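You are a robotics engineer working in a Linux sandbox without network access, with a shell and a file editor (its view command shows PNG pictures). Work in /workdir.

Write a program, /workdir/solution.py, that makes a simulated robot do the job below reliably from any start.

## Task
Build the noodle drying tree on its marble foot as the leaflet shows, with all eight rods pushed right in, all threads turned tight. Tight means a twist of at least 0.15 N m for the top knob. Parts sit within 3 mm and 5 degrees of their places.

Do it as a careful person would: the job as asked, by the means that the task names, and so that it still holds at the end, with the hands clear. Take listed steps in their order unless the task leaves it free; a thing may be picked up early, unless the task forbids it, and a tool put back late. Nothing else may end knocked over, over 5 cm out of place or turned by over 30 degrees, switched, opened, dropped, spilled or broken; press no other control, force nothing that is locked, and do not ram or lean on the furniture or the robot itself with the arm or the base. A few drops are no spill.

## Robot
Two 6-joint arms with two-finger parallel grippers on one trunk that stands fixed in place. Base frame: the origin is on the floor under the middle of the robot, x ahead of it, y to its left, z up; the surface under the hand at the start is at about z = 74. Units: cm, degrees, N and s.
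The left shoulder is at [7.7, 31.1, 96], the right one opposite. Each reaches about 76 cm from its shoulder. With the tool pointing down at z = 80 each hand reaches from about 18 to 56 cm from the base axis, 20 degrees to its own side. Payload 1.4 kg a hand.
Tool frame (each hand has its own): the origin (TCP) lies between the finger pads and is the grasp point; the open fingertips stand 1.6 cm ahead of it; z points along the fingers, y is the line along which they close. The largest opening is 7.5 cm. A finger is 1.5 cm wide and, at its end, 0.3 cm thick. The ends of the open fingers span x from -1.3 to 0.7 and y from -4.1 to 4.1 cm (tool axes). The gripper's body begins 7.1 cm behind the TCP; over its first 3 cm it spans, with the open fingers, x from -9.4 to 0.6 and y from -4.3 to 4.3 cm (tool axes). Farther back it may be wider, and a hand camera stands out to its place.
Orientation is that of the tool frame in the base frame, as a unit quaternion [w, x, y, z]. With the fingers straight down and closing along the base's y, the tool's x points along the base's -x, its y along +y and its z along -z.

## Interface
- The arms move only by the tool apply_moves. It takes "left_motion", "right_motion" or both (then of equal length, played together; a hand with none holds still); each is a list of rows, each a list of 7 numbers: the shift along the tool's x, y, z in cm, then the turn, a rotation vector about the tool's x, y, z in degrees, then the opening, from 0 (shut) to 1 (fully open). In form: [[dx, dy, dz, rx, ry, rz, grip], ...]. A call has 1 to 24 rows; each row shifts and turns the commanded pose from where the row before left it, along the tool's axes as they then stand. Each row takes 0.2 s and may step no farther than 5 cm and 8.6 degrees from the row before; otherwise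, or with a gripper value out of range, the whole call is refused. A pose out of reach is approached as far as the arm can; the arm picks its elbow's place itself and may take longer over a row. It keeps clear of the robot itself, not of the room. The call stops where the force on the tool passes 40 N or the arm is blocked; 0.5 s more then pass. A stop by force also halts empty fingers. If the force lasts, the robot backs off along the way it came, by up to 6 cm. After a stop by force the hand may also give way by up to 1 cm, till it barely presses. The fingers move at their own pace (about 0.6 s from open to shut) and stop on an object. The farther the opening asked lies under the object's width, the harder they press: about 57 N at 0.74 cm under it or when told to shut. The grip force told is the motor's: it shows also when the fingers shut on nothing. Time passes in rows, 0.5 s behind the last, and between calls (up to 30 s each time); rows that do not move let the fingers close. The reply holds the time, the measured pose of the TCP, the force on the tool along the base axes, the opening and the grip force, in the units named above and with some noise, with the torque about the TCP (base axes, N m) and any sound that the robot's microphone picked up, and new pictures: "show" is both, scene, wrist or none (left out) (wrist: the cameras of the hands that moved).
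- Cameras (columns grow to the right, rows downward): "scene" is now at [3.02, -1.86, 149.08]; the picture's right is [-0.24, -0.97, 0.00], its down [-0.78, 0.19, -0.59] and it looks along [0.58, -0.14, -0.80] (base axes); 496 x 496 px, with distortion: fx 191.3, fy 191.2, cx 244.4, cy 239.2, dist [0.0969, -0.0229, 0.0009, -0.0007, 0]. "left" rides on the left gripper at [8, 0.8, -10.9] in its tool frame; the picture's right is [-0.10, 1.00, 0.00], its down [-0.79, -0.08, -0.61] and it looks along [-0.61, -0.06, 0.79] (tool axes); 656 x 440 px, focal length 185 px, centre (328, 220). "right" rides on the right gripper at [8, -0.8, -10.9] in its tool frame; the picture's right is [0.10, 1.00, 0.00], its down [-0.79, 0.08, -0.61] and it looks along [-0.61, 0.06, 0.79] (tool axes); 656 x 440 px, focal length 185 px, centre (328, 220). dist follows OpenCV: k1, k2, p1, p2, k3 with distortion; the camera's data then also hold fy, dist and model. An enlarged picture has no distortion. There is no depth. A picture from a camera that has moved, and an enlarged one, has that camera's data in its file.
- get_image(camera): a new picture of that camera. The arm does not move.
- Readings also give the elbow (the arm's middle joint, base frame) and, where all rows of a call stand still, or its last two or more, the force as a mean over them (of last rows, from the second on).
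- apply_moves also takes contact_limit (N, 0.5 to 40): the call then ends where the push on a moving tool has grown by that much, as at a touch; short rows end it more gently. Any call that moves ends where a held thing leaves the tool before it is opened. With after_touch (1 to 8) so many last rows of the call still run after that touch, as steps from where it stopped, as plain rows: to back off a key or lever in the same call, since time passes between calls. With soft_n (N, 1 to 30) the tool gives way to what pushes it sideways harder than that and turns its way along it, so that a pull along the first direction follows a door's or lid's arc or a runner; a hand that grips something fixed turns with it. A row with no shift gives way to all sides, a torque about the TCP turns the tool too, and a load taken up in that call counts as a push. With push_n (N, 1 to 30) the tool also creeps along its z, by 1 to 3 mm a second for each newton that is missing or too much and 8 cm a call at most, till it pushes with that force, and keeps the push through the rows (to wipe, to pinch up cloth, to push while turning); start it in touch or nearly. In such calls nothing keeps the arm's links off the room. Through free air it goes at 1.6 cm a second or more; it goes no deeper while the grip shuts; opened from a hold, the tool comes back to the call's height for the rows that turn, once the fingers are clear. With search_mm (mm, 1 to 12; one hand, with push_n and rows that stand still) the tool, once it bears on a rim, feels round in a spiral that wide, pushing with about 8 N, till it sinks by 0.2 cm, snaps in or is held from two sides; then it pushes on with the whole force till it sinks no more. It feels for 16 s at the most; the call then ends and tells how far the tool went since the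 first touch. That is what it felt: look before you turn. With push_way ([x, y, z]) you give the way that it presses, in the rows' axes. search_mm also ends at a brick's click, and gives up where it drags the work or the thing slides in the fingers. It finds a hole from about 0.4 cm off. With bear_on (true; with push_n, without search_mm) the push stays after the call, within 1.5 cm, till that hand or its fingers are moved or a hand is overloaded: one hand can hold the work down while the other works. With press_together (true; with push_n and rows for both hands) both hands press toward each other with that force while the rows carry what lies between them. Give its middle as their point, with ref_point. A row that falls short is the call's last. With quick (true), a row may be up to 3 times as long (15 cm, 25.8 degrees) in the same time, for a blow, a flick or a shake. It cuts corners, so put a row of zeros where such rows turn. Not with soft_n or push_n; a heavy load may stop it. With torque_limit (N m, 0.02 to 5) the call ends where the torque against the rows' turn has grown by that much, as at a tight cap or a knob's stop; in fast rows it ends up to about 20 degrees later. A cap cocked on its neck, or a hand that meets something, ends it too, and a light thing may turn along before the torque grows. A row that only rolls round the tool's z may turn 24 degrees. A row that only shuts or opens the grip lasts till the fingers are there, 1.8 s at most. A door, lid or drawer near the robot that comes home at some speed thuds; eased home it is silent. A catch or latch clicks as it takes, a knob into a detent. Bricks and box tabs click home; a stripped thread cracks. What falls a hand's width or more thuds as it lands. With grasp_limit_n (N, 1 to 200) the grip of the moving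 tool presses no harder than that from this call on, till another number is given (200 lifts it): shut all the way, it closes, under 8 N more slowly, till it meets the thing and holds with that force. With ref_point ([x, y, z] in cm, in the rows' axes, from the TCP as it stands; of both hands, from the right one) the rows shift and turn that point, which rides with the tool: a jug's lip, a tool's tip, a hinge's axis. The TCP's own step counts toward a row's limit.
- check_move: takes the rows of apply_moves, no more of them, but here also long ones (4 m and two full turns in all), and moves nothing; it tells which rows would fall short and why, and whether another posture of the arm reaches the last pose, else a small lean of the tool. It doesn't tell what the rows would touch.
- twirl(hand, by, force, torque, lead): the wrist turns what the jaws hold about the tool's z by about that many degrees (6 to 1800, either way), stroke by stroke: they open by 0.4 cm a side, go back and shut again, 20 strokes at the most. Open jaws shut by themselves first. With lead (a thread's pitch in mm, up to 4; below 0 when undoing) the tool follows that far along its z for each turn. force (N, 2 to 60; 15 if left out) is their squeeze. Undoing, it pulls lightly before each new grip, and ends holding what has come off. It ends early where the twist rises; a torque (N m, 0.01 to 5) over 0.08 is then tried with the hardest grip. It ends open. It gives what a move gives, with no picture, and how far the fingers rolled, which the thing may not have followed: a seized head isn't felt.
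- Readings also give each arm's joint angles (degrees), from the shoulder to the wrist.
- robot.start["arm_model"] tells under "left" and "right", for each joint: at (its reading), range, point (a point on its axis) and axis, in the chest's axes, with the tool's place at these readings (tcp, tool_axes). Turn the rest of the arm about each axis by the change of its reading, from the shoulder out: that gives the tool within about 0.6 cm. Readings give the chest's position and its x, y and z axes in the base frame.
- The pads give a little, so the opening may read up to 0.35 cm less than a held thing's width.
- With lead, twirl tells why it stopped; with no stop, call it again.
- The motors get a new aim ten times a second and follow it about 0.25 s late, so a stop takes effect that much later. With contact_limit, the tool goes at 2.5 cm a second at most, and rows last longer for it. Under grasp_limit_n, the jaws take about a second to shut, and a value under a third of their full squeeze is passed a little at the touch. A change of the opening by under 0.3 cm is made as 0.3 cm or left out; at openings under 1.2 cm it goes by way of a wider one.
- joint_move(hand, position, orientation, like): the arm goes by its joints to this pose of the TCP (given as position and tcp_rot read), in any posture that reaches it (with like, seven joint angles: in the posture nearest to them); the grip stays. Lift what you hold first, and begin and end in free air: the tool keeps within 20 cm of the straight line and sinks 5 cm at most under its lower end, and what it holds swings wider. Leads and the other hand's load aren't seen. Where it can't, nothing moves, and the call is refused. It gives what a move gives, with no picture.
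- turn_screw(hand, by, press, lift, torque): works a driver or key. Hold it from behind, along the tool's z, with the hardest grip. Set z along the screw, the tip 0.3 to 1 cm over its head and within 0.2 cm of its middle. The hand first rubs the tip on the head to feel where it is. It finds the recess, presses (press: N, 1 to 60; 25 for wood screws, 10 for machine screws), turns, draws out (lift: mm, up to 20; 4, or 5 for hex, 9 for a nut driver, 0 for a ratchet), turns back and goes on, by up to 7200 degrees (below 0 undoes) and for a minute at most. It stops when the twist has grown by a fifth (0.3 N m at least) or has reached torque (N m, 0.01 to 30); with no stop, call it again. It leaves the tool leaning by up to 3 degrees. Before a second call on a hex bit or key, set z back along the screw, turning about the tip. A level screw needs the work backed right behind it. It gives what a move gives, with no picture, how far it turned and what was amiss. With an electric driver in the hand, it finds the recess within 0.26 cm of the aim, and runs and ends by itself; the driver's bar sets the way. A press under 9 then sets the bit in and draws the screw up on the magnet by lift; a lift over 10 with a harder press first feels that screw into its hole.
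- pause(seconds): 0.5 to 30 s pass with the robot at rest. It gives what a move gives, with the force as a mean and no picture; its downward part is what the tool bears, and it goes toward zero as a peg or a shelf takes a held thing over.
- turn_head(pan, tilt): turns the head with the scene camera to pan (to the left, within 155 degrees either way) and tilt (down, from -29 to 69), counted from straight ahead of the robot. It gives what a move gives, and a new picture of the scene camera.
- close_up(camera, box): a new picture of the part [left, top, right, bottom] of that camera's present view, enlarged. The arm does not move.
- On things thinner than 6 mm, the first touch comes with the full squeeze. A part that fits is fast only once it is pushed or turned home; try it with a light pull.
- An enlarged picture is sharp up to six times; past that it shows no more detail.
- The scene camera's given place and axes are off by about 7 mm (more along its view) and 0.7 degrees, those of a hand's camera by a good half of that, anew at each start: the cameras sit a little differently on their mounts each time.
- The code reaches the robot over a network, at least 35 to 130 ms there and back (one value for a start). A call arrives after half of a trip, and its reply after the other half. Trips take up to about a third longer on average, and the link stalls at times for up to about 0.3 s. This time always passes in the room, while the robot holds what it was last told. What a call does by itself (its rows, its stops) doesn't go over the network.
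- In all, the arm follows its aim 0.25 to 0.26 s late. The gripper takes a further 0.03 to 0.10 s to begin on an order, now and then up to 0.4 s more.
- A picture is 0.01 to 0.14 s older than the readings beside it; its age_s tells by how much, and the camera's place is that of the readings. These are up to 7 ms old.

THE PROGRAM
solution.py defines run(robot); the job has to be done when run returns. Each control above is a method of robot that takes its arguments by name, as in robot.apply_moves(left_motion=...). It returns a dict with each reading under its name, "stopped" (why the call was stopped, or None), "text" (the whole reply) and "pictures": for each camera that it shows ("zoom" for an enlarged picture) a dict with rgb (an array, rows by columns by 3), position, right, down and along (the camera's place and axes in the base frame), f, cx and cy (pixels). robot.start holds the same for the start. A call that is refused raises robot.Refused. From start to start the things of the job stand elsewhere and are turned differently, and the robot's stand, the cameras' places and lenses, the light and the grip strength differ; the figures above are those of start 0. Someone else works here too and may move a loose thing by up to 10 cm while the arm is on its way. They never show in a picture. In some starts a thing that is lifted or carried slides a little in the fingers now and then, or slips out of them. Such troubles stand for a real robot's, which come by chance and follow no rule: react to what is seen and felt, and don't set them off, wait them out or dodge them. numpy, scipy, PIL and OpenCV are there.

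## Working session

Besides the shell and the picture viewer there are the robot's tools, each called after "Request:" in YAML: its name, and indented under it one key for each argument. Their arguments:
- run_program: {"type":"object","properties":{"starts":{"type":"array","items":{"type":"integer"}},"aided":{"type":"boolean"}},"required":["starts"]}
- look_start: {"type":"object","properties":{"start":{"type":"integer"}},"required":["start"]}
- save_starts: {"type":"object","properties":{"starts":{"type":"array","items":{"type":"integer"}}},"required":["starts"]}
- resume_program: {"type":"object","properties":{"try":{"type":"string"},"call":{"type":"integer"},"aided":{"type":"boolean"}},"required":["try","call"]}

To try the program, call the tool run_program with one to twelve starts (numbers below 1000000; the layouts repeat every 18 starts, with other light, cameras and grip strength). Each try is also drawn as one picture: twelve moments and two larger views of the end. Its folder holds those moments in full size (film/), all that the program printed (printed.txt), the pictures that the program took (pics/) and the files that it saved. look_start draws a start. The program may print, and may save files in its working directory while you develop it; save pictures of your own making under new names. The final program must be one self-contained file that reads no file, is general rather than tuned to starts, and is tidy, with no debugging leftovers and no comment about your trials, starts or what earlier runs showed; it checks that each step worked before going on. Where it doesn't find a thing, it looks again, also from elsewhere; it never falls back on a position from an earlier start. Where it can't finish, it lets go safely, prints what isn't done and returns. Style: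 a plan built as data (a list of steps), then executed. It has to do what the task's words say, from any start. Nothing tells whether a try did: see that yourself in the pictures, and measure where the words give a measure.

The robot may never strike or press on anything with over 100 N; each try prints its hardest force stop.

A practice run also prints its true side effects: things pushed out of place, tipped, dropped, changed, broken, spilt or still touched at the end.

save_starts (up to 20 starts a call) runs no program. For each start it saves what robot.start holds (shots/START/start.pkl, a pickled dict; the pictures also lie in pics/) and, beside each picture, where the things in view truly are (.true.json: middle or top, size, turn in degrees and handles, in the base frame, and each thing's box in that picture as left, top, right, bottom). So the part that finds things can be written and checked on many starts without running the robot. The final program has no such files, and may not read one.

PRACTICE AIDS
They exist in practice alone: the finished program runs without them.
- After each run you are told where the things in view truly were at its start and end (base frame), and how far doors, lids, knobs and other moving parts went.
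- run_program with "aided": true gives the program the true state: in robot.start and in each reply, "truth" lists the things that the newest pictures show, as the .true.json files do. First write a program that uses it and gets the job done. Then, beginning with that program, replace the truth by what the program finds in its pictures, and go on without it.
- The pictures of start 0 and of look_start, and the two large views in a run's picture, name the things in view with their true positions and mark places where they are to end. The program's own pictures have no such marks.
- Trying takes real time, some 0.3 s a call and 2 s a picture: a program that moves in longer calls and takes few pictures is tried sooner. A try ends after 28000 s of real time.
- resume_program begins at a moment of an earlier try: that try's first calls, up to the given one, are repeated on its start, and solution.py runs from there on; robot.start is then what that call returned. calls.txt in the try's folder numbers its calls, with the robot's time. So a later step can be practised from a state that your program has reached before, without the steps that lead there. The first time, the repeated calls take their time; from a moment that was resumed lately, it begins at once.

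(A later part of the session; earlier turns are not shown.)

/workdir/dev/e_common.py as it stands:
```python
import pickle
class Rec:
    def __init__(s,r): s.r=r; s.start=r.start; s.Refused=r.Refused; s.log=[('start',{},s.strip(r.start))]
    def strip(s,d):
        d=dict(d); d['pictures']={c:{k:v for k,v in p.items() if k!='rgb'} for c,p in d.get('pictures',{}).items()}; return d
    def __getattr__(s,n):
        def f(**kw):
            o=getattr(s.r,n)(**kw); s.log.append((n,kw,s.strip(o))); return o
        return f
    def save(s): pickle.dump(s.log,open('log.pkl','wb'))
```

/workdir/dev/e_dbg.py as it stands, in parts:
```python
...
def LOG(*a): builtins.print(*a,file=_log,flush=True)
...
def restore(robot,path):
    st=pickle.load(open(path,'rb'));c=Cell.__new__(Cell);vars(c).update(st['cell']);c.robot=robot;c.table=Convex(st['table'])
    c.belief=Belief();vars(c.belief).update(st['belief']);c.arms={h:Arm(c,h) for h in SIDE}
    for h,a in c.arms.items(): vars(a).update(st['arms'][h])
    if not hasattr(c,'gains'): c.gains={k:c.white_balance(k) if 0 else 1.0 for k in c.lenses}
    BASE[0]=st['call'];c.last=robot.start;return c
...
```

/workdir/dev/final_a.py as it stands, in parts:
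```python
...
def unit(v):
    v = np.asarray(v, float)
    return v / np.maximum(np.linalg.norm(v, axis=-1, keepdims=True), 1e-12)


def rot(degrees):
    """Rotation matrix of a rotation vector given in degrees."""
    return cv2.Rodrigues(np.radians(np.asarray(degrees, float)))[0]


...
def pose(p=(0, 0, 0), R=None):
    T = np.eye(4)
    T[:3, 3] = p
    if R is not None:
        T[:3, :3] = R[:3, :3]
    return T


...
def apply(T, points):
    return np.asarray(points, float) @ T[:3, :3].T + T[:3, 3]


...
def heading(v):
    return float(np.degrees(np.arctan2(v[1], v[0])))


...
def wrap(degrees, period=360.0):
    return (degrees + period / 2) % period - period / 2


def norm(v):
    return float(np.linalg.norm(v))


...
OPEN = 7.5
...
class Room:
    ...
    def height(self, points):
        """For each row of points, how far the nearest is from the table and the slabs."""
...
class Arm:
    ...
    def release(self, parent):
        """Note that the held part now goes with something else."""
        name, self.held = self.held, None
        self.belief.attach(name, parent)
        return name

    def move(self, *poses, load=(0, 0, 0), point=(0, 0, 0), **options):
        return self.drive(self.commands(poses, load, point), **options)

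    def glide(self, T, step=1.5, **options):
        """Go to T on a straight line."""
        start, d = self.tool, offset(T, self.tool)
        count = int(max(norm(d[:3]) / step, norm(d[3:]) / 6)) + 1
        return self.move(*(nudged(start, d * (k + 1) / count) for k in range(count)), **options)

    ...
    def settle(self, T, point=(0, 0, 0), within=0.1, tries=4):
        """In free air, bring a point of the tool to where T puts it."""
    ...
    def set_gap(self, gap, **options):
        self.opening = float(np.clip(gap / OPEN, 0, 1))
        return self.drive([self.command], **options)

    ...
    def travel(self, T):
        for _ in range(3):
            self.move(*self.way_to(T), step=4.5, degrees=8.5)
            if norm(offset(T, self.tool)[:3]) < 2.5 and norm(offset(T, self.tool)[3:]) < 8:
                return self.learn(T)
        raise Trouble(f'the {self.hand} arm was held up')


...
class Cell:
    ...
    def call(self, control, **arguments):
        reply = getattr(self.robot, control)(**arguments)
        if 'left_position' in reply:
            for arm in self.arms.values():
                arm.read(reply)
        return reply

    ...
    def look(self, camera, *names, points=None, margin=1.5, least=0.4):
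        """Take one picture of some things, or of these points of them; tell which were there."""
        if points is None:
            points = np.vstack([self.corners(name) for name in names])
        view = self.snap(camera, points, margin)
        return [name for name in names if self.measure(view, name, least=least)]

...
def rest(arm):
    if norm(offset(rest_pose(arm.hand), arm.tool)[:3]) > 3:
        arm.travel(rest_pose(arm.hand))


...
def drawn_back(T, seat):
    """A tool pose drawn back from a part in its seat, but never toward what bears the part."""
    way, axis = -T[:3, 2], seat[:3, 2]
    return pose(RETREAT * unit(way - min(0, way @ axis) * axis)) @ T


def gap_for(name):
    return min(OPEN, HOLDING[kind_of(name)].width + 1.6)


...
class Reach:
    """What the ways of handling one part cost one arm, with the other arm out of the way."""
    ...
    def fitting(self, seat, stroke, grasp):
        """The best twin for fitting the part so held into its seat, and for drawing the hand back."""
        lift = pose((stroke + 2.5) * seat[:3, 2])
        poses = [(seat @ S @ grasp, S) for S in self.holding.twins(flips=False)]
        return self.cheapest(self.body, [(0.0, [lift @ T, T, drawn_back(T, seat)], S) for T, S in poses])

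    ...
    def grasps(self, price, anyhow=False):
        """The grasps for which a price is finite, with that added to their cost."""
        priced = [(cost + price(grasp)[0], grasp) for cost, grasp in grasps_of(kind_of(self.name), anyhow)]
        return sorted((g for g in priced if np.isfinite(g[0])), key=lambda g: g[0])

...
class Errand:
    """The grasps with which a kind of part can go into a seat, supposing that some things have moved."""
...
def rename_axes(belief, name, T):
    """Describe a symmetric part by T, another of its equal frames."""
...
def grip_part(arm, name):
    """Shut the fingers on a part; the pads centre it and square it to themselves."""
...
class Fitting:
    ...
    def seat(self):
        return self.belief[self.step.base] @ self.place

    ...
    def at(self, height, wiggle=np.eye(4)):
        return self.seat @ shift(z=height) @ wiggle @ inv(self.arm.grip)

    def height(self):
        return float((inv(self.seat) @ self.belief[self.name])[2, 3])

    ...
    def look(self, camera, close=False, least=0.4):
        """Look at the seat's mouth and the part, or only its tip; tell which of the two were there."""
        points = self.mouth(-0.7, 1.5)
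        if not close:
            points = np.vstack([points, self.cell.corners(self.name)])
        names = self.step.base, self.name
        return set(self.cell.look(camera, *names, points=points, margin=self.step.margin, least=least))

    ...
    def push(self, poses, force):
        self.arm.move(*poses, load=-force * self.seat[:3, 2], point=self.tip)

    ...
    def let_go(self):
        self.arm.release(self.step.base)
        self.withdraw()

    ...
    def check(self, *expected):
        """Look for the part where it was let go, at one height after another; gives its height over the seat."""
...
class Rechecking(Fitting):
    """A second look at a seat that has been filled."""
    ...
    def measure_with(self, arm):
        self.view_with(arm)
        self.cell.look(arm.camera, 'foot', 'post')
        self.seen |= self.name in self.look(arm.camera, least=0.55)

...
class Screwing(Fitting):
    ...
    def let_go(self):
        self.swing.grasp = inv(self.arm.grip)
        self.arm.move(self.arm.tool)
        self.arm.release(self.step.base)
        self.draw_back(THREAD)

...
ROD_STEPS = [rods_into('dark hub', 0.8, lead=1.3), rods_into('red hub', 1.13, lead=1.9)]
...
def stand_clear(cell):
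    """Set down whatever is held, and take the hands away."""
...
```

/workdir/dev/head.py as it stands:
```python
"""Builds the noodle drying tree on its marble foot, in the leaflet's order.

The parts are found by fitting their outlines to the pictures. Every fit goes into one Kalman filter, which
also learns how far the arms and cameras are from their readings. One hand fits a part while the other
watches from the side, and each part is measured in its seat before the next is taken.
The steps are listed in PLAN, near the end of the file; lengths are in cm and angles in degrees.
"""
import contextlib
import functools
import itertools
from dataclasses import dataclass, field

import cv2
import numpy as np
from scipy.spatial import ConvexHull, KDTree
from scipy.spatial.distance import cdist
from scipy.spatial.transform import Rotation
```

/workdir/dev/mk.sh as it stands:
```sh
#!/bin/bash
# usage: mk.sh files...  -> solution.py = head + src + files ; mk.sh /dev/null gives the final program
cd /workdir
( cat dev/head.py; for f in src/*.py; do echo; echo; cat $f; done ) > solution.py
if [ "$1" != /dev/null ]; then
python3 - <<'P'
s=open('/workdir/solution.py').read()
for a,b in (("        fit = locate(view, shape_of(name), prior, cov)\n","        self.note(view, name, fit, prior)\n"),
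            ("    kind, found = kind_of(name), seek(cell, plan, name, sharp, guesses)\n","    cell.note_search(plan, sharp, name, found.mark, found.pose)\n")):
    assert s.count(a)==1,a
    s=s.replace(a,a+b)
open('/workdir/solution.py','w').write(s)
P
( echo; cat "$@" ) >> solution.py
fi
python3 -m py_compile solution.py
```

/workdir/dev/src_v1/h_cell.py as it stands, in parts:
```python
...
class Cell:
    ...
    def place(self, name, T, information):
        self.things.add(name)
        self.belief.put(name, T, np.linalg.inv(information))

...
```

View /workdir/start0/pics/000_scene.png

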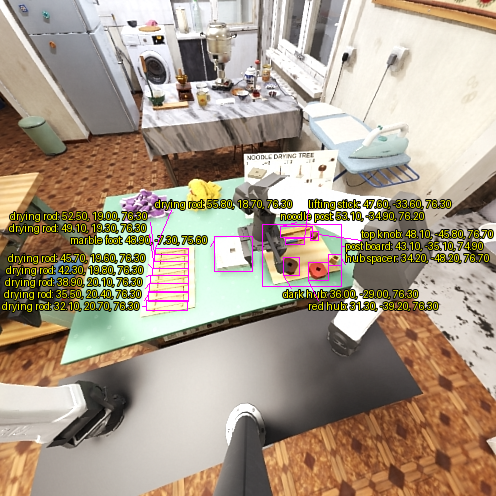

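```bash
cd /workdir && sed -n 1338,1735p solution.py
```

```text
    """A part has left the fingers."""


class Arm:
    """One arm, moved by true tool poses; it makes up for its joints' friction and give."""

    def __init__(self, cell, hand):
        self.cell, self.hand, self.belief = cell, hand, cell.belief
        self.camera = hand + ' camera'
        self.opening, self.play, self.held = 1.0, 0.0, None
        self.drift, self.bias = np.zeros(6), np.zeros(6)
        self.motors = self.command = None

    def read(self, reply):
        w, *xyz = reply[self.hand + '_tcp_rot']
        self.reading = pose(reply[self.hand + '_position'], Rotation.from_quat([*xyz, w]).as_matrix())
        self.gap = reply[self.hand + '_finger_gap']
        self.force, self.torque = (np.array(reply[self.hand + key]) for key in ('_wrist_force', '_ft_torque'))
        motors = joints_for(self.hand, self.reading)
        if self.command is None:
            self.command = self.reading
        else:
            self.play = float(np.clip(self.play - (motors - self.motors)[0], -BASE_PLAY, BASE_PLAY))
        self.motors = motors
        self.belief.moved(self.hand, motors + np.eye(6)[0] * self.play)

    @property
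    def tool(self):
        return self.belief[self.hand]

    @property
    def joints(self):
        return joints_for(self.hand, self.tool)

    @property
    def grip(self):
        """Where the held thing is in the tool frame."""
        return self.belief.values[self.held]

    def body(self):
        load = (kind_of(self.held), self.grip) if self.held else None
        return Body(self.hand, max(self.gap, self.opening * OPEN), load)

    def spare(self, T):
        """Degrees that the joints and their readings have to spare with the tool truly at T."""
        joints = joints_for(self.hand, T)
        if slack(joints) < 0:
            return slack(joints)
        motors = self.belief.rough_motors(self.hand, T, joints)
        return min(slack(joints), slack(motors), (2 * motors[2] - joints[2] - 22) / 2)

    def give(self, T, load, point):
        """How far the joints give way when the tool exerts a force and a torque at a point."""
        rates = jacobian(self.hand, joints_for(self.hand, T), apply(T, point))
        return np.degrees(rates.T @ np.r_[load, 0, 0, 0][:6] / STIFFNESS)

    def commands(self, poses, load=(0, 0, 0), point=(0, 0, 0)):
        """The commands under which the tool goes through these poses while it exerts a load."""
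        commands, belief, last = [], self.belief, self.belief.motors[self.hand]
        for T in poses:
            q = belief.motors_for(self.hand, T)
            self.drift = np.clip(self.drift + (q - last) / 0.12, -1, 1)
            lead = self.bias + (FRICTION + np.eye(6)[0] * BASE_PLAY) * self.drift + self.give(T, load, point)
            change = np.abs(belief.joint_errors(self.hand, q) - belief.joint_errors(self.hand, last)).max()
            commands.extend(links(self.hand, np.linspace(last, q, 2 + int(change / CATCH_UP))[1:] + lead)[-1])
            last = q
        return commands

    def rows(self, commands, step=3.5, degrees=8.0):
        """Rows that lead the command through these poses, on straight lines between them."""
        rows = []
        for goal in commands:
            d = offset(goal, self.command)
            count = int(max(norm(d[:3]) / step, norm(d[3:]) / degrees)) + 1
            for mark in [nudged(self.command, d * (k + 1) / count) for k in range(count)]:
                change = inv(self.command) @ mark
                row = np.round([*change[:3, 3], *rotvec(change)], 2)    # as the robot rounds it
                self.command = self.command @ pose(row[:3], rot(row[3:]))
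                rows.append([*map(float, row), self.opening])
        return rows

    def drive(self, commands, step=3.5, degrees=8.0, **options):
        """Send the command through some poses; tell whether it got to the last."""
        rows = self.rows(commands, step, degrees)
        for k in range(0, len(rows), 24):
            reply = self.cell.call('apply_moves', **{self.hand + '_motion': rows[k:k + 24]}, **options)
            if cut_short := bool(reply['stopped'] or 'out of reach' in reply['text']):
                self.stay(reply)
                break
        if self.held and not self.grips(self.held):
            name = self.release(None)
            raise Slipped(name, f'the {name} slipped out of the fingers')
        return not cut_short

    def stay(self, reply):
        """After a call that was cut short, make the pose that it ended at the commanded one."""
        self.command, self.bias = self.reading, np.zeros(6)
        keys = {'position': '_position', 'orientation': '_tcp_rot', 'like': '_joint angles'}
        here = {argument: list(reply[self.hand + key]) for argument, key in keys.items()}
        with contextlib.suppress(self.cell.robot.Refused):
            self.cell.call('joint_move', hand=self.hand, **here)

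    def grips(self, name):
        return self.gap > HOLDING[kind_of(name)].width - 0.6

    def release(self, parent):
        """Note that the held part now goes with something else."""
        name, self.held = self.held, None
        self.belief.attach(name, parent)
        return name

    def move(self, *poses, load=(0, 0, 0), point=(0, 0, 0), **options):
        return self.drive(self.commands(poses, load, point), **options)

    def glide(self, T, step=1.5, **options):
        """Go to T on a straight line."""
        start, d = self.tool, offset(T, self.tool)
        count = int(max(norm(d[:3]) / step, norm(d[3:]) / 6)) + 1
        return self.move(*(nudged(start, d * (k + 1) / count) for k in range(count)), **options)

    def learn(self, T):
        """In free air, what a move to T fell short by is added to the next ones."""
        short = self.belief.motors_for(self.hand, T) - self.belief.motors[self.hand]
        self.bias = np.clip(self.bias + 0.4 * short, -2, 2)

    def settle(self, T, point=(0, 0, 0), within=0.1, tries=4):
        """In free air, bring a point of the tool to where T puts it."""
        for _ in range(tries):
            d = offset(T @ pose(point), self.tool @ pose(point))
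            if norm(d[:3]) < within and norm(d[3:]) < 0.4 + 3 * within:
                break
            self.glide(T)
            self.learn(T)

    def set_gap(self, gap, **options):
        self.opening = float(np.clip(gap / OPEN, 0, 1))
        return self.drive([self.command], **options)

    def way_to(self, T):
        """Tool poses on a way to T that keeps clear of everything known; where it is tight, they lie closer."""
        start, goal, body, room = self.joints, joints_for(self.hand, T), self.body(), self.cell.room(self)
        errors = np.array([start - self.motors, goal - self.belief.motors_for(self.hand, T)])
        way = route(body, start, goal, room, errors)
        if way is None:
            raise Trouble(f'no free way for the {self.hand} arm')
        poses = [self.tool]
        for a, b in zip(way, way[1:]):
            postures = joint_steps(a, b, 1.0)
            fine, paces = links(self.hand, postures)[-1], np.maximum(body.clearances(postures, room, 2.2) / 2.2, 0.3)
            for this, following, pace in zip(fine, [*fine[1:], None], paces):
                d = offset(following, poses[-1]) if following is not None else np.full(6, np.inf)
                if norm(d[:3]) > 3.3 * pace or norm(d[3:]) > 7.5 * pace:
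                    poses.append(this)
        return poses[1:]

    def travel(self, T):
        for _ in range(3):
            self.move(*self.way_to(T), step=4.5, degrees=8.5)
            if norm(offset(T, self.tool)[:3]) < 2.5 and norm(offset(T, self.tool)[3:]) < 8:
                return self.learn(T)
        raise Trouble(f'the {self.hand} arm was held up')


# ---------------------------------------------------------------- the robot and its cameras

SHARP_ZOOM = 6


def stated_camera(picture):
    return frame(picture['position'], picture['along'], np.array(picture['right'], float))


class Cell:
    """The robot together with what it knows of the things around it."""

    def __init__(self, robot):
        self.robot, self.belief = robot, Belief()
        self.arms = {hand: Arm(self, hand) for hand in SIDE}
        self.found, self.unsure, self.furniture, self.table = [], set(), TRUNK, None
        self.tried = {}    # for each part, the grasps with which it has been taken or missed
        self.lenses = {name + ' camera': picture for name, picture in robot.start['pictures'].items()}
        self.belief.head = stated_camera(self.lenses['scene camera'])
        for arm in self.arms.values():
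            arm.read(robot.start)
        self.gains = {camera: self.white_balance(camera) for camera in self.lenses}

    def call(self, control, **arguments):
        reply = getattr(self.robot, control)(**arguments)
        if 'left_position' in reply:
            for arm in self.arms.values():
                arm.read(reply)
        return reply

    def other(self, arm):
        return next(a for a in self.arms.values() if a is not arm)

    def enter(self, name, T, cov):
        if name not in self.found:
            self.found.append(name)
        self.belief.put(name, T, cov)

    def forget(self, name):
        if name in self.found:
            self.found.remove(name)
            self.belief.attach(name, None)

    def knows(self, name):
        return name is None or name in SIDE or (name in self.found and self.knows(self.belief.parents[name]))

    @property
    def things(self):
        return [name for name in self.found if self.knows(name)]

    def corners(self, name):
        return apply(self.belief[name], shape_of(name).corners())

    def room(self, arm=None, moved=None):
        """All that an arm may run into; without an arm, all that stands on the table.

        moved gives other poses to suppose for some things, or None to suppose them gone.
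        """
        poses = {name: self.belief[name] for name in self.things if self.belief.parents[name] not in SIDE}
        poses = {name: T for name, T in (poses | (moved or {})).items() if T is not None}
        points = [apply(T, part_points(kind_of(name))) for name, T in poses.items()]
        if arm:
            points.append(self.other(arm).body().points(self.other(arm).joints))
        slabs = [(T @ top, halves) for name, T in poses.items() for top, halves in shape_of(name).slabs]
        return Room(np.vstack([self.furniture, *points]), slabs)

    def screens(self, camera, skip=()):
        """What may hide a thing from a camera, and by how much to widen it."""
        screens = [(shape_of(name), self.belief[name], -0.3 if 'board' in name else 0.08)
                   for name in self.things if name not in skip]
        for arm in self.arms.values():
            if arm.hand not in skip:
                screens.append((gripper_shape(round(arm.gap, 1)), arm.tool, 0.12 if arm.camera == camera else 0.4))
        return screens + [(PLATE, np.eye(4), 0.2)]

    def in_sight(self, camera, name, share=0.2):
        """Whether, for all that is known, such a share of a thing shows to a camera."""
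        view = View(self.lenses[camera], self.belief[camera], camera)
        self.prepare(view, name)
        points = apply(self.belief[name], shape_of(name).filling)
        return np.mean(view.inside(view.project(points)) & ~view.hidden(points)) > share

    def pixels(self, camera, points):
        """Where points show in a camera's plain picture, and that picture's size."""
        lens = self.lenses[camera]
        view, (k1, k2) = View(lens, self.belief[camera]), lens.get('dist', (0, 0))[:2]
        pixels = view.project(points) - view.centre
        r2 = np.minimum(((pixels / view.f) ** 2).sum(axis=1, keepdims=True), 2.5)
        return view.centre + pixels * (1 + k1 * r2 + k2 * r2 ** 2), view.size

    def white_balance(self, camera):
        """The gains that give the table top, the greenest thing ahead, its own colour in a camera."""
        pixels, size = self.pixels(camera, grid(np.arange(20, 70.0), np.arange(-55, 50.0), [TABLE]))
        columns, rows = pixels[within(pixels, 0, size - 1, 0)].astype(int).T
        colours = cv2.blur(self.lenses[camera]['rgb'], (3, 3))[rows, columns] + 0.5
        colours = colours[within(colours[:, 1:2], 80, 252, 0)]
        if len(colours) < 200:
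            return 1.0
        greenness = colours[:, 1] / colours[:, ::2].max(axis=1)
        gains = TABLE_COLOUR / np.median(colours[greenness > 0.94 * np.percentile(greenness, 85)], axis=0)
        gains /= gains.min()
        return gains if gains.max() < 1.35 else 1.0

    def zoom(self, camera, low, high):
        box = [int(round(v)) for v in (*low, *high)]
        picture = self.call('close_up', camera=camera.split()[0], box=box)['pictures']['zoom']
        return View(picture, self.belief[camera], camera, self.gains[camera])

    def snap(self, camera, points, margin=1.0):
        """An enlarged picture that takes in these points and a margin around them."""
        pixels, size = self.pixels(camera, points)
        border = margin * self.lenses[camera]['f'] / cdist(points, [self.belief[camera][:3, 3]]).min()
        low, high = np.clip([pixels.min(axis=0) - border, pixels.max(axis=0) + border], 0, size)
        half = size * np.clip(((high - low) / size).max(), 1 / SHARP_ZOOM, 1) / 2
        middle = np.clip((low + high) / 2, half, size - half)
        return self.zoom(camera, middle - half, middle + half)

    def prepare(self, view, name):
        """Bring a picture's camera, and what may hide a thing in it, up to date."""
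        view.camera, view.screens = self.belief[view.name] @ view.bend, self.screens(view.name, [name])

    def measure(self, view, name, near=None, least=0.4):
        """Fit a thing in a picture just taken and, if it is there, take that in.

        near is a pose with its doubt to start from, where the belief is too vague for that.
        """
        prior, cov = near or (self.belief[name], 2 * self.belief.doubt(name, view.name) + doubt(0.02, 0.1))
        self.prepare(view, name)
        fit = locate(view, shape_of(name), prior, cov)
        if fit.support < least or fit.count < 12:
            return False
        noise = self.sight_noise(view, name, fit.pose)
        self.belief.relate(name, view.name, unbiased(fit, prior, cov).pose, fit.information, noise)
        return True

    def measure_others(self, view, name):
        """Take in whatever else lies on the table and shows well in a picture of a thing."""
        for other in self.things:
            if other not in (name, 'leaflet') and self.belief.parents[other] is None:
                self.prepare(view, other)
                points = view.visible(shape_of(other), self.belief[other])[0]
                if len(points) > (20 if other in STANDING else 90):
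                    self.measure(view, other, least=0.65)

    @staticmethod
    def sight_noise(view, name, T):
        """What a fit can be off by because the drawn shape is not quite the real one."""
        seen = apply(T, view.visible(shape_of(name), T)[0])
        middle, size = seen.mean(axis=0), norm(np.ptp(seen, axis=0))
        sight = middle - view.camera[:3, 3]
        carry = lever(T[:3, 3] - middle)
        noise = doubt((0.012, 0.012, 0.012 + 0.04 * norm(sight) / size), 0.05 + 1.2 / size, frame(middle, sight))
        return carry @ noise @ carry.T

    def look(self, camera, *names, points=None, margin=1.5, least=0.4):
        """Take one picture of some things, or of these points of them; tell which were there."""
        if points is None:
            points = np.vstack([self.corners(name) for name in names])
        view = self.snap(camera, points, margin)
        return [name for name in names if self.measure(view, name, least=least)]

    def calibrate_hand(self, arm):
        """Find how a hand's camera sits on its mount from where the open fingers show."""
        tips = np.array([(0.6, y, z) for y in (-5.5, 5.5) for z in (-3.5, 1.6)])
        view, tool = self.snap(arm.camera, apply(arm.tool, tips)), arm.tool
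        cov = self.belief.doubt(arm.hand, arm.camera)
        fit = locate(view, gripper_shape(round(arm.gap, 1)), tool, cov)
        if fit.support > 0.6:
            noise = doubt((0.04, 0.01, 0.06), 0.3, tool)
            self.belief.relate(arm.hand, arm.camera, unbiased(fit, tool, cov).pose, fit.information, noise)
        return fit.support > 0.6


# ---------------------------------------------------------------- looking with a free hand

def rest_pose(hand):
    bearing = 65 * SIDE[hand]
    return aimed(arm_base(hand) + level(bearing) * 29 + 2 * Z, bearing, 15)


def rest(arm):
    if norm(offset(rest_pose(arm.hand), arm.tool)[:3]) > 3:
        arm.travel(rest_pose(arm.hand))


def vantages(arm, point, distances):
    """Tool poses from which the hand's camera has the point in view, clear of the fingers."""
    camera, bearing = mount(arm.hand)[:3, 3], heading(point - arm_base(arm.hand))
    for distance, pitch, swing, aside in itertools.product(
            distances, range(0, 91, 15), range(-75, 76, 15), (0, -28, 28)):
        ahead = camera + distance * rot(X * aside) @ rot(Y * -14) @ Z
        yield aimed(point, bearing + swing, pitch) @ pose(-ahead)


def watch(cell, arm, points, dislike, skip=(), distances=(24, 31), stay=0.3):
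    """Bring a free hand to where its camera sees the points; dislike prices a line of sight."""
    middle, screens = points.mean(axis=0), cell.screens(None, [*skip, arm.hand])
    body, room, choices = arm.body(), cell.room(arm), []
    for k, T in enumerate([arm.tool, *vantages(arm, middle, distances)]):
        if arm.spare(T) > 3:
            eye = View(cell.lenses[arm.camera], T @ cell.belief.values[arm.camera])
            if eye.inside(eye.project(points), 25).all():
                sight = middle - eye.camera[:3, 3]
                cost = dislike(unit(sight)) + norm(sight) / 25 + 2.5 * np.exp(-(arm.spare(T) - 2) / 7)
                choices.append((cost - stay * (k == 0), k, T, eye.camera[:3, 3]))
    best = (np.inf, None, None)
    for cost, k, T, eye in sorted(choices, key=lambda c: c[:2]):
        if cost < best[0] and body.clearance(joints_for(arm.hand, T), room) > (2.5 if k else 1.5):
            hidden = np.zeros(len(points), bool)
            for shape, place, grow in screens + [(gripper_shape(round(arm.gap, 1)), T, 0.1)]:
                hidden |= shape.hides(place, points, eye, grow + 0.3)
            best = min(best, (cost + 3 * hidden.mean(), k, T), key=lambda c: c[0])
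    if best[1]:
        arm.travel(best[2])
    return best[1] is not None


def across(axis, other):
    """Prices a line of sight that is to run across another and a little against an axis."""
    return lambda sight: 2 * (sight @ unit(other)) ** 2 + 2 * (sight @ axis + 0.25) ** 2


def along(direction):
    return lambda sight: 3 * (1 - sight @ unit(direction))


# ---------------------------------------------------------------- finding things on the table

UNMISTAKABLE, LOOK_ALIKES = ('stick', 'red hub', 'dark hub', 'post'), ('knob', 'spacer')
PARTS = UNMISTAKABLE + LOOK_ALIKES
RODS = tuple(f'rod {k + 1}' for k in range(len(RACK)))
REACHED = np.array([(14, -76), (80, 58)])
FARTHEST = {'leaflet': 80, 'rod': 75}    # how far ahead a thing is looked for, where that is not 66 cm
BLIND_SPOT = np.array([20, -30, TABLE])    # the plate hides the table's near edge from the head
# The least marks with the scene camera and with a hand's camera, where they are not the usual ones.
```

```bash
cd /workdir && sed -n 1905,2215p solution.py; ls runs | tr '\n' ' ' | tail -c 1500; echo; ls runs/057_start93/ck*; grep -h "REVIEW" runs/057_start9[3-7]/dbg.txt | cut -c1-150
```

```text
# ---------------------------------------------------------------- ways to hold a part

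@dataclass(frozen=True)
class Holding:
    """How a kind of part may be held: lean from its axis, height on it, depth short of the TCP."""
    width: float
    leans: tuple
    heights: tuple
    depths: tuple
    turns: int = 4
    length: float = 0.0    # given where either end may be up
    skews: tuple = (0,)    # degrees by which the fingers may be askew of its faces as they shut
    ends: tuple = ()       # further heights, good enough only for moving it about

    @functools.cache
    def twins(self, flips=True):
        """The moves that leave the part looking the same."""
        twins = [turn(Z, 360 * k / self.turns) for k in range(self.turns)]
        if self.length and flips:
            twins += [S @ shift(z=self.length) @ turn(Y, 180) for S in twins]
        return twins


UPRIGHT_LEANS = (35, 25, 15, 45, 55, 65, 80, 95, 110, 125, 0, -15, -30, -45, -60, -75, -90, -110)
LONG_LEANS = (65, 58, 75, 85, 95, 105, 120, -60, -80, -100, -120)
SKEWS = (0, -7, 7, -13, 13, -19, 19, -25, 25)
HUB_HOLDING = Holding(6.0, (35, 25, 15, 45, 55, 70, 90, 0, -15, -30), (1.7,), (0.2, 0.6, 1.0), length=HUB_HEIGHT)
HOLDING = {
    'stick': Holding(1.0, LONG_LEANS, (8, 7, 9.5, 11), (0.7, 1.0, 1.3), skews=SKEWS, ends=(1.4, 3, 5, 12.8)),
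    'post': Holding(2.4, LONG_LEANS, (9, 8, 10.5, 12, 13.5), (0.7, 1.0, 1.3), skews=SKEWS, ends=(4, 6)),
    'dark hub': HUB_HOLDING, 'red hub': HUB_HOLDING,
    'spacer': Holding(2.6, UPRIGHT_LEANS[:-2], (2.0,), (0.2, 0.6, 1.0), length=SPACER_HEIGHT),
    'knob': Holding(3.25, UPRIGHT_LEANS, (2.1,), (0.0, 0.4, 0.8), turns=24),
    'rod': Holding(1.0, (75, 60, 90, 105, 118, 130, -75, -60, -95), (7.5, 6, 9.5, 5), (0.7, 1.25),
                   turns=24, length=ROD_LENGTH, ends=(1.2, 3)),
}
HOVER, RETREAT, RAKING = 5.0, 3.5, 5.0
SHUT_TIPS = grid((-0.75, 0.5), (-0.3, 0.3), [1.6])


def above(T, distance):
    """A tool pose drawn away from the table, halfway between straight up and straight back."""
    return pose(distance * unit(Z - T[:3, 2])) @ T


def drawn_back(T, seat):
    """A tool pose drawn back from a part in its seat, but never toward what bears the part."""
    way, axis = -T[:3, 2], seat[:3, 2]
    return pose(RETREAT * unit(way - min(0, way @ axis) * axis)) @ T


def gap_for(name):
    return min(OPEN, HOLDING[kind_of(name)].width + 1.6)


@functools.cache
def grasps_of(kind, anyhow):
    """Tool poses in a part's frame, each with a cost; the first of each list is liked best.

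    With anyhow, those are given too that are good enough only for moving the part about.
    """
    holding, grasps = HOLDING[kind], []
    palm = gripper_shape(OPEN).solids[-2:] + CAMERA_SOLIDS
    proper = list(itertools.product(holding.leans, holding.heights, holding.depths))
    makeshift = itertools.product(range(-150, 151, 15), holding.heights + holding.ends, (*holding.depths[-1:], 1.45))
    for lean, height, depth in dict.fromkeys([*proper, *makeshift] if anyhow else proper):
        cost = min(abs(lean - holding.leans[0]) / 60, 0.9) + abs(height - holding.heights[0]) / 8
        cost += (lean, height, depth) not in proper
        grasp = shift(z=height) @ aimed((0, 0, 0), 0, lean) @ shift(z=-depth)
        if min(solid.distance(apply(inv(grasp), part_points(kind))).min() for solid in palm) > 0.3:
            grasps.append((cost + abs(depth - holding.depths[0]) / 2, grasp))
    return grasps


class Reach:
    """What the ways of handling one part cost one arm, with the other arm out of the way."""

    def __init__(self, cell, arm, name, moved=None):
        self.arm, self.name, self.holding = arm, name, HOLDING[kind_of(name)]
        self.body = Body(arm.hand, gap_for(name), at_work=True)
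        self.webbed = Body(arm.hand, gap_for(name), at_work=True, webbed=True)
        self.room = cell.room(moved={name: None, **(moved or {})})
        self.eye = mount(arm.hand)[:3, 3]
        self.tried = [grasp for hand, grasp in cell.tried.get(name, ()) if hand == arm.hand]

    def cheapest(self, body, choices, limit=np.inf):
        """Of (cost, tool poses to pass through, label) choices, the one that costs least, as (cost, label)."""
        priced = []
        for cost, poses, label in choices:
            spare = self.arm.spare(poses[0])
            spare = min([spare, *map(self.arm.spare, poses[1:])]) if spare > 2 else spare
            if spare > 2:
                priced.append((cost + 2.5 * np.exp(-(spare - 2) / 7), poses, label))
        best = (limit, None)
        for cost, poses, label in sorted(priced, key=lambda c: c[0]):
            if cost < best[0]:
                postures = np.array([joints_for(self.arm.hand, T) for T in poses])
                clearance = body.clearances([*postures, *(postures[1:] + postures[:-1]) / 2], self.room).min()
                cost += 2.5 * np.exp(-(clearance - 0.5) / 0.7) if clearance > 0.5 else np.inf
                best = (cost, label) if cost < best[0] else best
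        return best if best[1] is not None else (np.inf, None)

    def allows(self, T):
        return self.cheapest(self.webbed, [(0.0, [T], True)])[1]

    def taking(self, place, grasp, limit=np.inf):
        """The best twin and skew for taking the part at a place, or setting it down there, with a grasp."""
        ways = itertools.product(self.holding.twins(), self.holding.skews)
        poses = [(place @ S @ turn(Z, skew) @ grasp, S, skew) for S, skew in ways]
        choices = [(self.awkwardness(T, abs(skew)), [T, above(T, HOVER)], (S, skew))
                   for T, S, skew in poses if T[2, 2] < 0.1 and abs(T[2, 1]) < 0.75]
        return self.cheapest(self.webbed, choices, limit)

    def awkwardness(self, T, skew):
        """The fingers are to shut on a level line, square to the part, and in view of the hand's camera."""
        slant = abs(T[2, 1])
        return 2 * slant + 8 * max(0, slant - 0.45) + skew / 20 + max(0, skew - 13) / 4 + 3 * self.is_blind(T)

    def is_blind(self, T):
        """Whether the robot's plate comes between the hand's camera and the grasp point on the way to T."""
        eye = apply(T, self.eye) + 2 * Z
        return eye[0] < PLATE.solids[0].high[0] and PLATE.solids[0].hides(T[None, :3, 3] - Z, eye, 0.5)[0]

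    def fitting(self, seat, stroke, grasp):
        """The best twin for fitting the part so held into its seat, and for drawing the hand back."""
        lift = pose((stroke + 2.5) * seat[:3, 2])
        poses = [(seat @ S @ grasp, S) for S in self.holding.twins(flips=False)]
        return self.cheapest(self.body, [(0.0, [lift @ T, T, drawn_back(T, seat)], S) for T, S in poses])

    def raking(self, place):
        """The best tool pose and way for drawing a far rod nearer with the shut fingers set down behind it."""
        middle, way = apply(place, SHAPES['rod'].middle), unit(np.cross(place[:3, 2], Z))
        inward = (arm_base(self.arm.hand) - middle) * (1, 1, 0)
        way *= np.sign(way @ inward)
        path = np.vstack([apply(place, part_points('rod')) + k * way for k in range(1, int(RAKING) + 2)])
        if angle(way, inward) > 70 or KDTree(self.room.points).query(path)[0].min() < 1.2:
            return np.inf, None
        choices = []
        for lean, tilt, roll in itertools.product(range(15, 56, 10), range(-45, 46, 15), (90, -90)):
            behind = 0.8 + 0.5 / np.tan(np.radians(41 - lean / 2))
            T = frame(middle - behind * way, Z, -way) @ turn(Y, -lean) @ turn(X, tilt) @ aimed(0 * Z, roll=roll)
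            T = T @ pose(-SHUT_TIPS.mean(axis=0))
            T = shift(z=TABLE - 0.1 - apply(T, SHUT_TIPS)[:, 2].min()) @ T
            poses = [shift(z=HOVER) @ T, shift(z=0.4) @ T, pose(RAKING * way + 0.4 * Z) @ T]
            choices.append(((lean + abs(tilt) + angle(way, inward)) / 40, poses, (self.arm, T, way)))
        return self.cheapest(Body(self.arm.hand, 0, at_work=True), choices)

    def grasps(self, price, anyhow=False):
        """The grasps for which a price is finite, with that added to their cost."""
        priced = [(cost + price(grasp)[0], grasp) for cost, grasp in grasps_of(kind_of(self.name), anyhow)]
        return sorted((g for g in priced if np.isfinite(g[0])), key=lambda g: g[0])

    def choose(self, place, grasps):
        """Of some priced grasps, the one that best suits a place as well; those tried before cost more."""
        best = Choice(np.inf)
        for cost, grasp in grasps:
            cost += 0.8 * sum(angle(grasp[:3, 2], old[:3, 2]) < 8 for old in self.tried)
            taking, way = self.taking(place, grasp, best.cost - cost) if cost < best.cost else (np.inf, None)
            if way:
                best = Choice(cost + taking, self.arm, self.name, place @ way[0], way[1], grasp)
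        return best


@dataclass(order=True)
class Choice:
    """An arm, the pose of a part on the table, and the skew and grasp with which it is held there."""
    cost: float
    arm: Arm = field(default=None, compare=False)
    name: str = field(default=None, compare=False)
    place: np.ndarray = field(default=None, compare=False)
    skew: float = field(default=0.0, compare=False)
    grasp: np.ndarray = field(default=None, compare=False)


class Errand:
    """The grasps with which a kind of part can go into a seat, supposing that some things have moved."""

    def __init__(self, cell, name, seat, stroke, moved=None):
        self.cell, self.moved = cell, moved
        reaches = [Reach(cell, arm, name, moved) for arm in cell.arms.values()]
        self.grasps = {reach.arm: reach.grasps(functools.partial(reach.fitting, seat, stroke)) for reach in reaches}

    def choose(self, name, place):
        return min(Reach(self.cell, arm, name, self.moved).choose(place, grasps) for arm, grasps in self.grasps.items())

    def price(self, name):
        return lambda place: self.choose(name, place).cost


def resting_turns(kind):
    """The ways in which a kind of part may be set down."""
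    upright = [] if kind in ('stick', 'post', 'rod') else [0] if kind == 'knob' else [0, 30, 60]
    lying = [] if 'hub' in kind else range(0, 180 if HOLDING[kind].length else 360, 30)
    tilt = 81.5 if kind == 'knob' else 90
    return [rot(Z * way) for way in upright] + [rot(Z * way) @ rot(Y * tilt) for way in lying]


def free_places(cell, name, near):
    """Poses in which a part may be set down, well clear of all else; its rests and those near a point come first."""
    kind, room = kind_of(name), cell.room(moved={name: None})
    shape, things, kept = SHAPES[kind], KDTree(room.points[:, :2]), []
    board, rests = RESTS.get(kind, (None, ()))
    if rests and cell.knows(board):
        others = KDTree(cell.room(moved={name: None, board: None}).points)
        places = sorted((cell.belief[board] @ rest for rest in rests), key=lambda T: norm(T[:3, 3] - near))
        yield from (T for T in places if others.query(apply(T, part_points(kind)))[0].min() > 1.6)

    def is_free(T):
        points = apply(T, part_points(kind))
        for top, halves in room.slabs:
            beside = (np.abs(apply(inv(top), points)[:, :2]) - halves).max(axis=1)
            if beside.min() < 1.5 and (beside.max() > -1.5 or min(halves) < 9):
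                return False
        return cell.table.distance(points).max() < -6.5 and things.query(points[:, :2])[0].min() > 3.5

    for spot_at in sorted(grid(np.arange(24, 57, 2.0), np.arange(-50, 51, 2.0), [TABLE]), key=lambda p: norm(p - near)):
        if all(norm(spot_at - other) > 6 for other in kept):
            places = list(filter(is_free, (pose(spot_at, R) @ pose(-shape.middle) for R in resting_turns(kind))))
            kept += [spot_at] * bool(places)
            yield from (shift(z=-room.drop(apply(T, shape.corners()))) @ T for T in places)


# ---------------------------------------------------------------- taking parts and setting them down

def rename_axes(belief, name, T):
    """Describe a symmetric part by T, another of its equal frames."""
    slot, before = belief.slots[name], belief.values[name]
    belief.values[name] = before @ inv(belief[name]) @ T
    change = np.eye(len(belief.cov))
    change[slot, slot] = lever(belief.values[name][:3, 3] - before[:3, 3])
    belief.cov = change @ belief.cov @ change.T


def close_on(arm, name, squeeze=200):
    """Shut the fingers, and make sure that they hold the part."""
    arm.set_gap(0, grasp_limit_n=squeeze)
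    width = HOLDING[kind_of(name)].width
    if not width - 0.5 < arm.gap < width + 0.25:
        arm.set_gap(gap_for(name))
        arm.glide(arm.tool @ shift(z=-RETREAT))
        text = f'the fingers missed the {name}'
        raise Trouble(text) if arm.belief.parents[name] else Lost(name, text)


def grip_part(arm, name):
    """Shut the fingers on a part; the pads centre it and square it to themselves."""
    close_on(arm, name)
    belief, arm.held = arm.belief, name
    belief.attach(name, arm.hand)
    belief.loosen(name, doubt((0.08, 0.3, 0.08), (3, 1, 3), arm.tool))
    grip = arm.grip
    along_part = -grip[:3, 3] @ grip[:3, 2]
    axis = grip[:3, 2] * (1, 0, 1)
    side = grip[:3, 0] if HOLDING[kind_of(name)].turns > 4 else np.cross(Y, axis) * np.sign(grip[1, 1])
    squared = frame(apply(grip, (0, 0, along_part)) * (1, 0, 1), axis, side) @ shift(z=-along_part)
    carry = lever(arm.tool[:3, 3] - belief[name][:3, 3])
    information = carry.T @ firmness((np.inf, 0.02, np.inf), (0.3, np.inf, 0.3), arm.tool) @ carry
    belief.relate(name, arm.hand, arm.tool @ squared, information)


def take(cell, choice):
    """Pick a part up in the chosen way."""
    belief, arm, name, grasp = cell.belief, choice.arm, choice.name, turn(Z, choice.skew) @ choice.grasp
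    cell.tried.setdefault(name, []).append((arm.hand, grasp))
    rename_axes(belief, name, choice.place)
    rest(cell.other(arm))
    arm.opening = gap_for(name) / OPEN
    for go, height in ((arm.travel, HOVER), (arm.glide, 2.0)):
        go(above(belief[name] @ grasp, height))
        if not cell.look(arm.camera, name, least=0.5) and cell.in_sight(arm.camera, name, 0.4):
            belief.loosen(name, lying_doubt(kind_of(name), belief[name], 0.7, 0.2, 1.5, 4))
            if not cell.look(arm.camera, name, least=0.6):
                raise Lost(name, f'the {name} is not where it was')
        change = offset(belief[name] @ grasp, choice.place @ grasp)
        if norm(change[:3]) > 1 or norm(change[3:]) > 6:
            if not Reach(cell, arm, name).allows(belief[name] @ grasp):
                raise Trouble(f'the {name} lies otherwise than it seemed')
    arm.settle(above(belief[name] @ grasp, 2.0), within=0.15)
    arm.glide(belief[name] @ grasp, step=1.0)
    arm.settle(belief[name] @ grasp, within=0.4, tries=1)
    grip_part(arm, name)
    belief.loosen(name, doubt(0, (0, 0, 0.6 * choice.skew), belief[name]))
    arm.glide(above(arm.tool, HOVER))


def set_down(cell, choice):
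    """Put the held part on the table in the chosen way."""
    arm, place = choice.arm, choice.place @ turn(Z, choice.skew)
    rest(cell.other(arm))
    arm.travel(above(place @ inv(arm.grip), HOVER))
    arm.glide(shift(z=0.6) @ place @ inv(arm.grip))
    arm.glide(shift(z=-0.15) @ place @ inv(arm.grip), step=0.15)
    name = arm.release(None)
    arm.set_gap(gap_for(name))
    arm.glide(above(arm.tool, HOVER))
    cell.unsure.add(name)


def put_away(cell, arm):
    """Set the held part down where that is easy; the longer the search, the less is asked."""
    reach, best = Reach(cell, arm, arm.held), Choice(np.inf)
    for k, place in enumerate(free_places(cell, arm.held, arm.tool[:3, 3])):
        best = min(best, reach.choose(place, [(0, inv(arm.grip))]))
        if best.cost < k / 20:
            break
    if best.arm is None:
        raise Trouble(f'there is no place to set the {arm.held} down')
    set_down(cell, best)

39 036_start40 036_start41 036_start47 037_start24 038_start24 039_start24 040_start0 040_start36 040_start37 040_start38 040_start43 040_start44 040_start45 040_start46 040_start48 040_start49 040_start50 040_start51 041_start37 041_start43 041_start44 041_start49 041_start52 041_start53 041_start54 041_start55 041_start56 041_start57 041_start58 041_start59 042_start49 042_start52 042_start56 042_start59 042_start61 042_start62 042_start63 042_start64 042_start65 042_start66 042_start67 042_start68 043_start69 043_start70 043_start71 043_start72 043_start73 043_start74 043_start75 043_start76 043_start77 043_start79 043_start80 043_start81 044_start77 044_start82 044_start83 044_start84 044_start85 044_start86 044_start87 044_start88 044_start89 044_start90 044_start91 044_start92 045_start88 046_start0 046_start1 046_start2 046_start3 046_start4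 046_start5 046_start6 046_start7 046_start8 047_start10 047_start11 047_start12 047_start13 047_start14 047_start15 047_start16 047_start17 047_start9 048_start1 048_start10 048_start13 048_start15 048_start17 048_start4 048_start8 048_start9 049_start17 050_start17 051_start17 052_start1 053_start1 054_start6 055_start4 056_start4 057_start100 057_start101 057_start102 057_start103 057_start104 057_start93 057_start94 057_start95 057_start96 057_start97 057_start98 057_start99 058_start300 058_start301 058_start302 058_start303 058_start304 058_start305 058_start306 058_start307 058_start308 058_start309 058_start310 058_start311 
runs/057_start93/ck_105.pkl
runs/057_start93/ck_138.pkl
runs/057_start93/ck_174.pkl
runs/057_start93/ck_205.pkl
runs/057_start93/ck_232.pkl
runs/057_start93/ck_407.pkl
runs/057_start93/ck_438.pkl
runs/057_start93/ck_465.pkl
runs/057_start93/ck_493.pkl
runs/057_start93/ck_521.pkl
runs/057_start93/ck_549.pkl
runs/057_start93/ck_578.pkl
runs/057_start93/ck_608.pkl
runs/057_start93/ck_638.pkl
runs/057_start93/ck_75.pkl
REVIEW rod 2 dark hub -68 True [ 0.06 -0.04  0.07 -2.34 -2.5  -0.18] doubt [0.05 0.04 0.03] False
REVIEW rod 6 dark hub 22 True [ 0.05  0.04  0.11 -1.19 -2.91  0.06] doubt [0.03 0.04 0.02] False
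REVIEW rod 8 dark hub 112 True [ 0.09  0.03  0.06  0.46 -2.79 -0.01] doubt [0.05 0.03 0.02] False
REVIEW rod 3 dark hub -158 True [ 0.05 -0.03  0.04  0.36 -2.45  0.02] doubt [0.02 0.03 0.02] False
REVIEW rod 4 red hub 157 True [ 0.06  0.    0.06 -0.27 -2.77 -0.01] doubt [0.03 0.04 0.02] False
REVIEW rod 1 red hub -113 True [ 0.03 -0.03  0.02  0.23 -2.71  0.01] doubt [0.05 0.03 0.02] False
REVIEW rod 7 red hub -23 True [ 0.06  0.02  0.04 -1.73 -3.41  0.14] doubt [0.04 0.05 0.02] False
REVIEW rod 5 red hub 67 True [ 0.05  0.01 -0.    0.71 -3.01  0.06] doubt [0.05 0.04 0.02] False
REVIEW rod 3 dark hub -64 True [ 0.06  0.    0.1  -1.55 -2.93 -0.08] doubt [0.06 0.05 0.02] False
REVIEW rod 2 dark hub 26 True [ 0.05 -0.01 -0.03  0.45 -2.68  0.07] doubt [0.04 0.05 0.02] False
REVIEW rod 4 dark hub 116 True [ 0.07  0.03 -0.01 -0.64 -2.81 -0.05] doubt [0.05 0.03 0.02] False
REVIEW rod 1 dark hub -154 True [ 0.05  0.04  0.11  0.15 -2.69  0.02] doubt [0.03 0.04 0.02] False
REVIEW rod 5 red hub -19 True [ 0.05  0.01  0.04 -0.36 -3.06 -0.17] doubt [0.04 0.06 0.02] False
REVIEW rod 7 red hub 71 True [ 0.05 -0.02  0.03  0.23 -3.23 -0.1 ] doubt [0.04 0.03 0.02] False
REVIEW rod 8 red hub 161 True [ 0.05 -0.02  0.11  0.1  -3.02  0.03] doubt [0.03 0.04 0.02] False
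REVIEW rod 6 red hub -109 True [ 0.06 -0.02  0.08 -0.18 -3.67 -0.05] doubt [0.05 0.04 0.02] False
REVIEW rod 6 dark hub 12 True [ 0.05  0.03  0.03 -1.05 -2.88  0.08] doubt [0.03 0.05 0.02] False
REVIEW rod 4 dark hub 102 True [ 0.07  0.05  0.03 -0.18 -2.62  0.01] doubt [0.05 0.04 0.03] False
REVIEW rod 8 dark hub -168 True [ 0.05 -0.03  0.12  0.73 -2.66  0.01] doubt [0.02 0.03 0.02] False
REVIEW rod 2 dark hub -78 True [ 0.05 -0.03  0.03  0.29 -2.71 -0.03] doubt [0.05 0.03 0.03] False
REVIEW rod 7 red hub -33 True [ 0.04 -0.01  0.03 -0.06 -3.13  0.05] doubt [0.05 0.05 0.02] False
REVIEW rod 5 red hub 57 True [ 0.04  0.01  0.04  0.06 -3.15 -0.01] doubt [0.05 0.05 0.02] False
REVIEW rod 1 red hub 147 True [ 0.04  0.02  0.08  0.44 -2.87 -0.  ] doubt [0.04 0.04 0.03] False
REVIEW rod 3 red hub -123 True [ 0.05 -0.03  0.11  0.31 -3.36 -0.06] doubt [0.05 0.04 0.02] False
REVIEW rod 6 dark hub 3 True [ 0.04  0.05 -0.01 -2.71 -2.81  0.2 ] doubt [0.03 0.06 0.02] False
REVIEW rod 3 dark hub 93 True [ 0.06  0.04  0.09 -0.07 -2.51 -0.03] doubt [0.05 0.03 0.02] False
REVIEW rod 4 dark hub -177 True [ 0.05  0.04  0.13 -0.42 -2.83 -0.02] doubt [0.02 0.04 0.02] False
REVIEW rod 5 dark hub -87 True [ 0.04 -0.04  0.03  0.93 -2.68 -0.01] doubt [0.06 0.04 0.02] False
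REVIEW rod 1 red hub 48 True [ 0.05  0.02  0.13 -0.14 -3.33  0.1 ] doubt [0.05 0.05 0.02] False
REVIEW rod 8 red hub 138 True [ 0.06  0.02  0.09  0.28 -3.24  0.14] doubt [0.04 0.05 0.02] False
REVIEW rod 2 red hub -132 True [ 0.05 -0.04  0.18  0.2  -3.13 -0.09] doubt [0.05 0.05 0.02] False
REVIEW rod 7 red hub -42 True [ 0.02 -0.04  0.09  0.68 -3.1   0.04] doubt [0.05 0.05 0.02] False
REVIEW rod 7 dark hub -71 True [ 0.07  0.01  0.07 -1.46 -2.9   0.81] doubt [0.05 0.03 0.02] False
REVIEW rod 2 dark hub 19 True [ 0.02 -0.01  0.03 -1.89 -2.64 -0.1 ] doubt [0.03 0.05 0.02] False
REVIEW rod 1 dark hub 109 True [ 0.07  0.    0.03  0.87 -2.43 -0.  ] doubt [0.05 0.04 0.02] False
REVIEW rod 3 dark hub -161 True [ 0.05 -0.02  0.04 -1.07 -2.51 -0.08] doubt [0.02 0.03 0.03] False
REVIEW rod 5 red hub 154 True [ 0.07 -0.01  0.14 -0.25 -3.36  0.03] doubt [0.03 0.04 0.02] False
REVIEW rod 8 red hub -116 True [ 0.08 -0.    0.   -0.89 -3.35  0.28] doubt [0.04 0.03 0.02] False
REVIEW rod 6 red hub -26 True [ 0.06  0.    0.06 -0.19 -3.29 -0.05] doubt [0.04 0.05 0.02] False
REVIEW rod 4 red hub 64 True [ 0.04  0.03  0.13 -0.81 -3.3   0.1 ] doubt [0.05 0.04 0.02] False
```

```bash
cd /workdir && cat > dev/e_lvl.py <<'E'
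def truth(cell,*fs):
    r=cell.call('get_image',camera='scene');tr=r.get('truth',[]);tr=tr['things'] if isinstance(tr,dict) else tr
    out=[]
    rods=[t for t in tr if t['name'].startswith('drying rod')]
    for f in fs:
        t=min(rods,key=lambda t:norm(np.array(t['centre'])-apply(f.seat,7*Z)));out.append((t['centre'],t['yaw'],t['tilt']))
    return out+[(t['name'],t['centre'],t['yaw'],t['tilt']) for t in tr if t['name'] in('dark hub','marble foot')]
def hold(f,arm):
    cell=f.cell;name=f.name;stroke=f.height()-2.5
    grasp=Errand(cell,name,f.seat,stroke).grasps[arm][0][1]
    twin=Reach(cell,arm,name).fitting(f.seat,stroke,grasp)[1]
    rename_axes(f.belief,name,f.belief[name]@twin)
    f.arm,f.place,arm.opening=arm,f.place@twin,gap_for(name)/OPEN
    arm.travel(drawn_back(f.belief[name]@grasp,f.seat));f.look(arm.camera)
    arm.settle(drawn_back(f.belief[name]@grasp,f.seat),within=0.15);arm.glide(f.belief[name]@grasp);grip_part(arm,name)
def main(robot):
    cell=restore(robot,'/workdir/runs/057_start93/ck_638.pkl');step=ROD_STEPS[0]
    L,R=cell.arms['left'],cell.arms['right']
    checks=[Rechecking(cell,step,s) for s in step.seats]
    a,b=(min(checks,key=lambda c:abs(wrap(heading(c.seat[:3,2])-h))) for h in (112,-68))
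    rest(R);a.measure_with(L);rest(L);b.measure_with(R)
    LOG('BEGIN',truth(cell,a,b))
    hold(b,R);LOG('gripped',truth(cell,b))
    side=unit(np.cross(Z,b.seat[:3,2]))
    def tilt(up,aside):
        Rw=rot(-side*up+Z*aside);return pose((0,0,0),b.seat[:3,:3].T@Rw@b.seat[:3,:3])
    for up,aside in((1.5,0),(0,-2.5),(0,2.5),(0,0)):
        if not R.held: b.check(0);hold(b,R)
        for k in range(2): R.move(b.at(0,tilt(up,aside)))
        LOG('held at',up,aside,truth(cell,b))
        R.release(step.base);R.set_gap(gap_for(b.name));LOG('  opened',truth(cell,b))
        R.glide(drawn_back(R.tool,b.seat));LOG('  withdrawn',truth(cell,b))
    b.check(0);hold(b,R);hold(a,L)
    for force in (3,6,9,12,16,20,25,30,35):
        for f in (a,b): f.push([f.at(0)]*2,force)
        LOG('PUSH',force,L.force,R.force,truth(cell,a,b))
    for force in (30,25,20,16,12,8,4,0):
        for f in (a,b): f.push([f.at(0)],force)
    LOG('relaxed',truth(cell,a,b))
    a.let_go();b.let_go();LOG('let go',truth(cell,a,b))
    stand_clear(cell)
E
dev/mk.sh dev/e_common.py dev/e_dbg.py dev/e_lvl.py; sed -n 636,640p runs/057_start93/calls.txt
```

```text
636 1064.6 s apply_moves
637 1064.7 s close_up
638 1065.2 s close_up
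639 1069.8 s apply_moves
640 1073.1 s apply_moves
```

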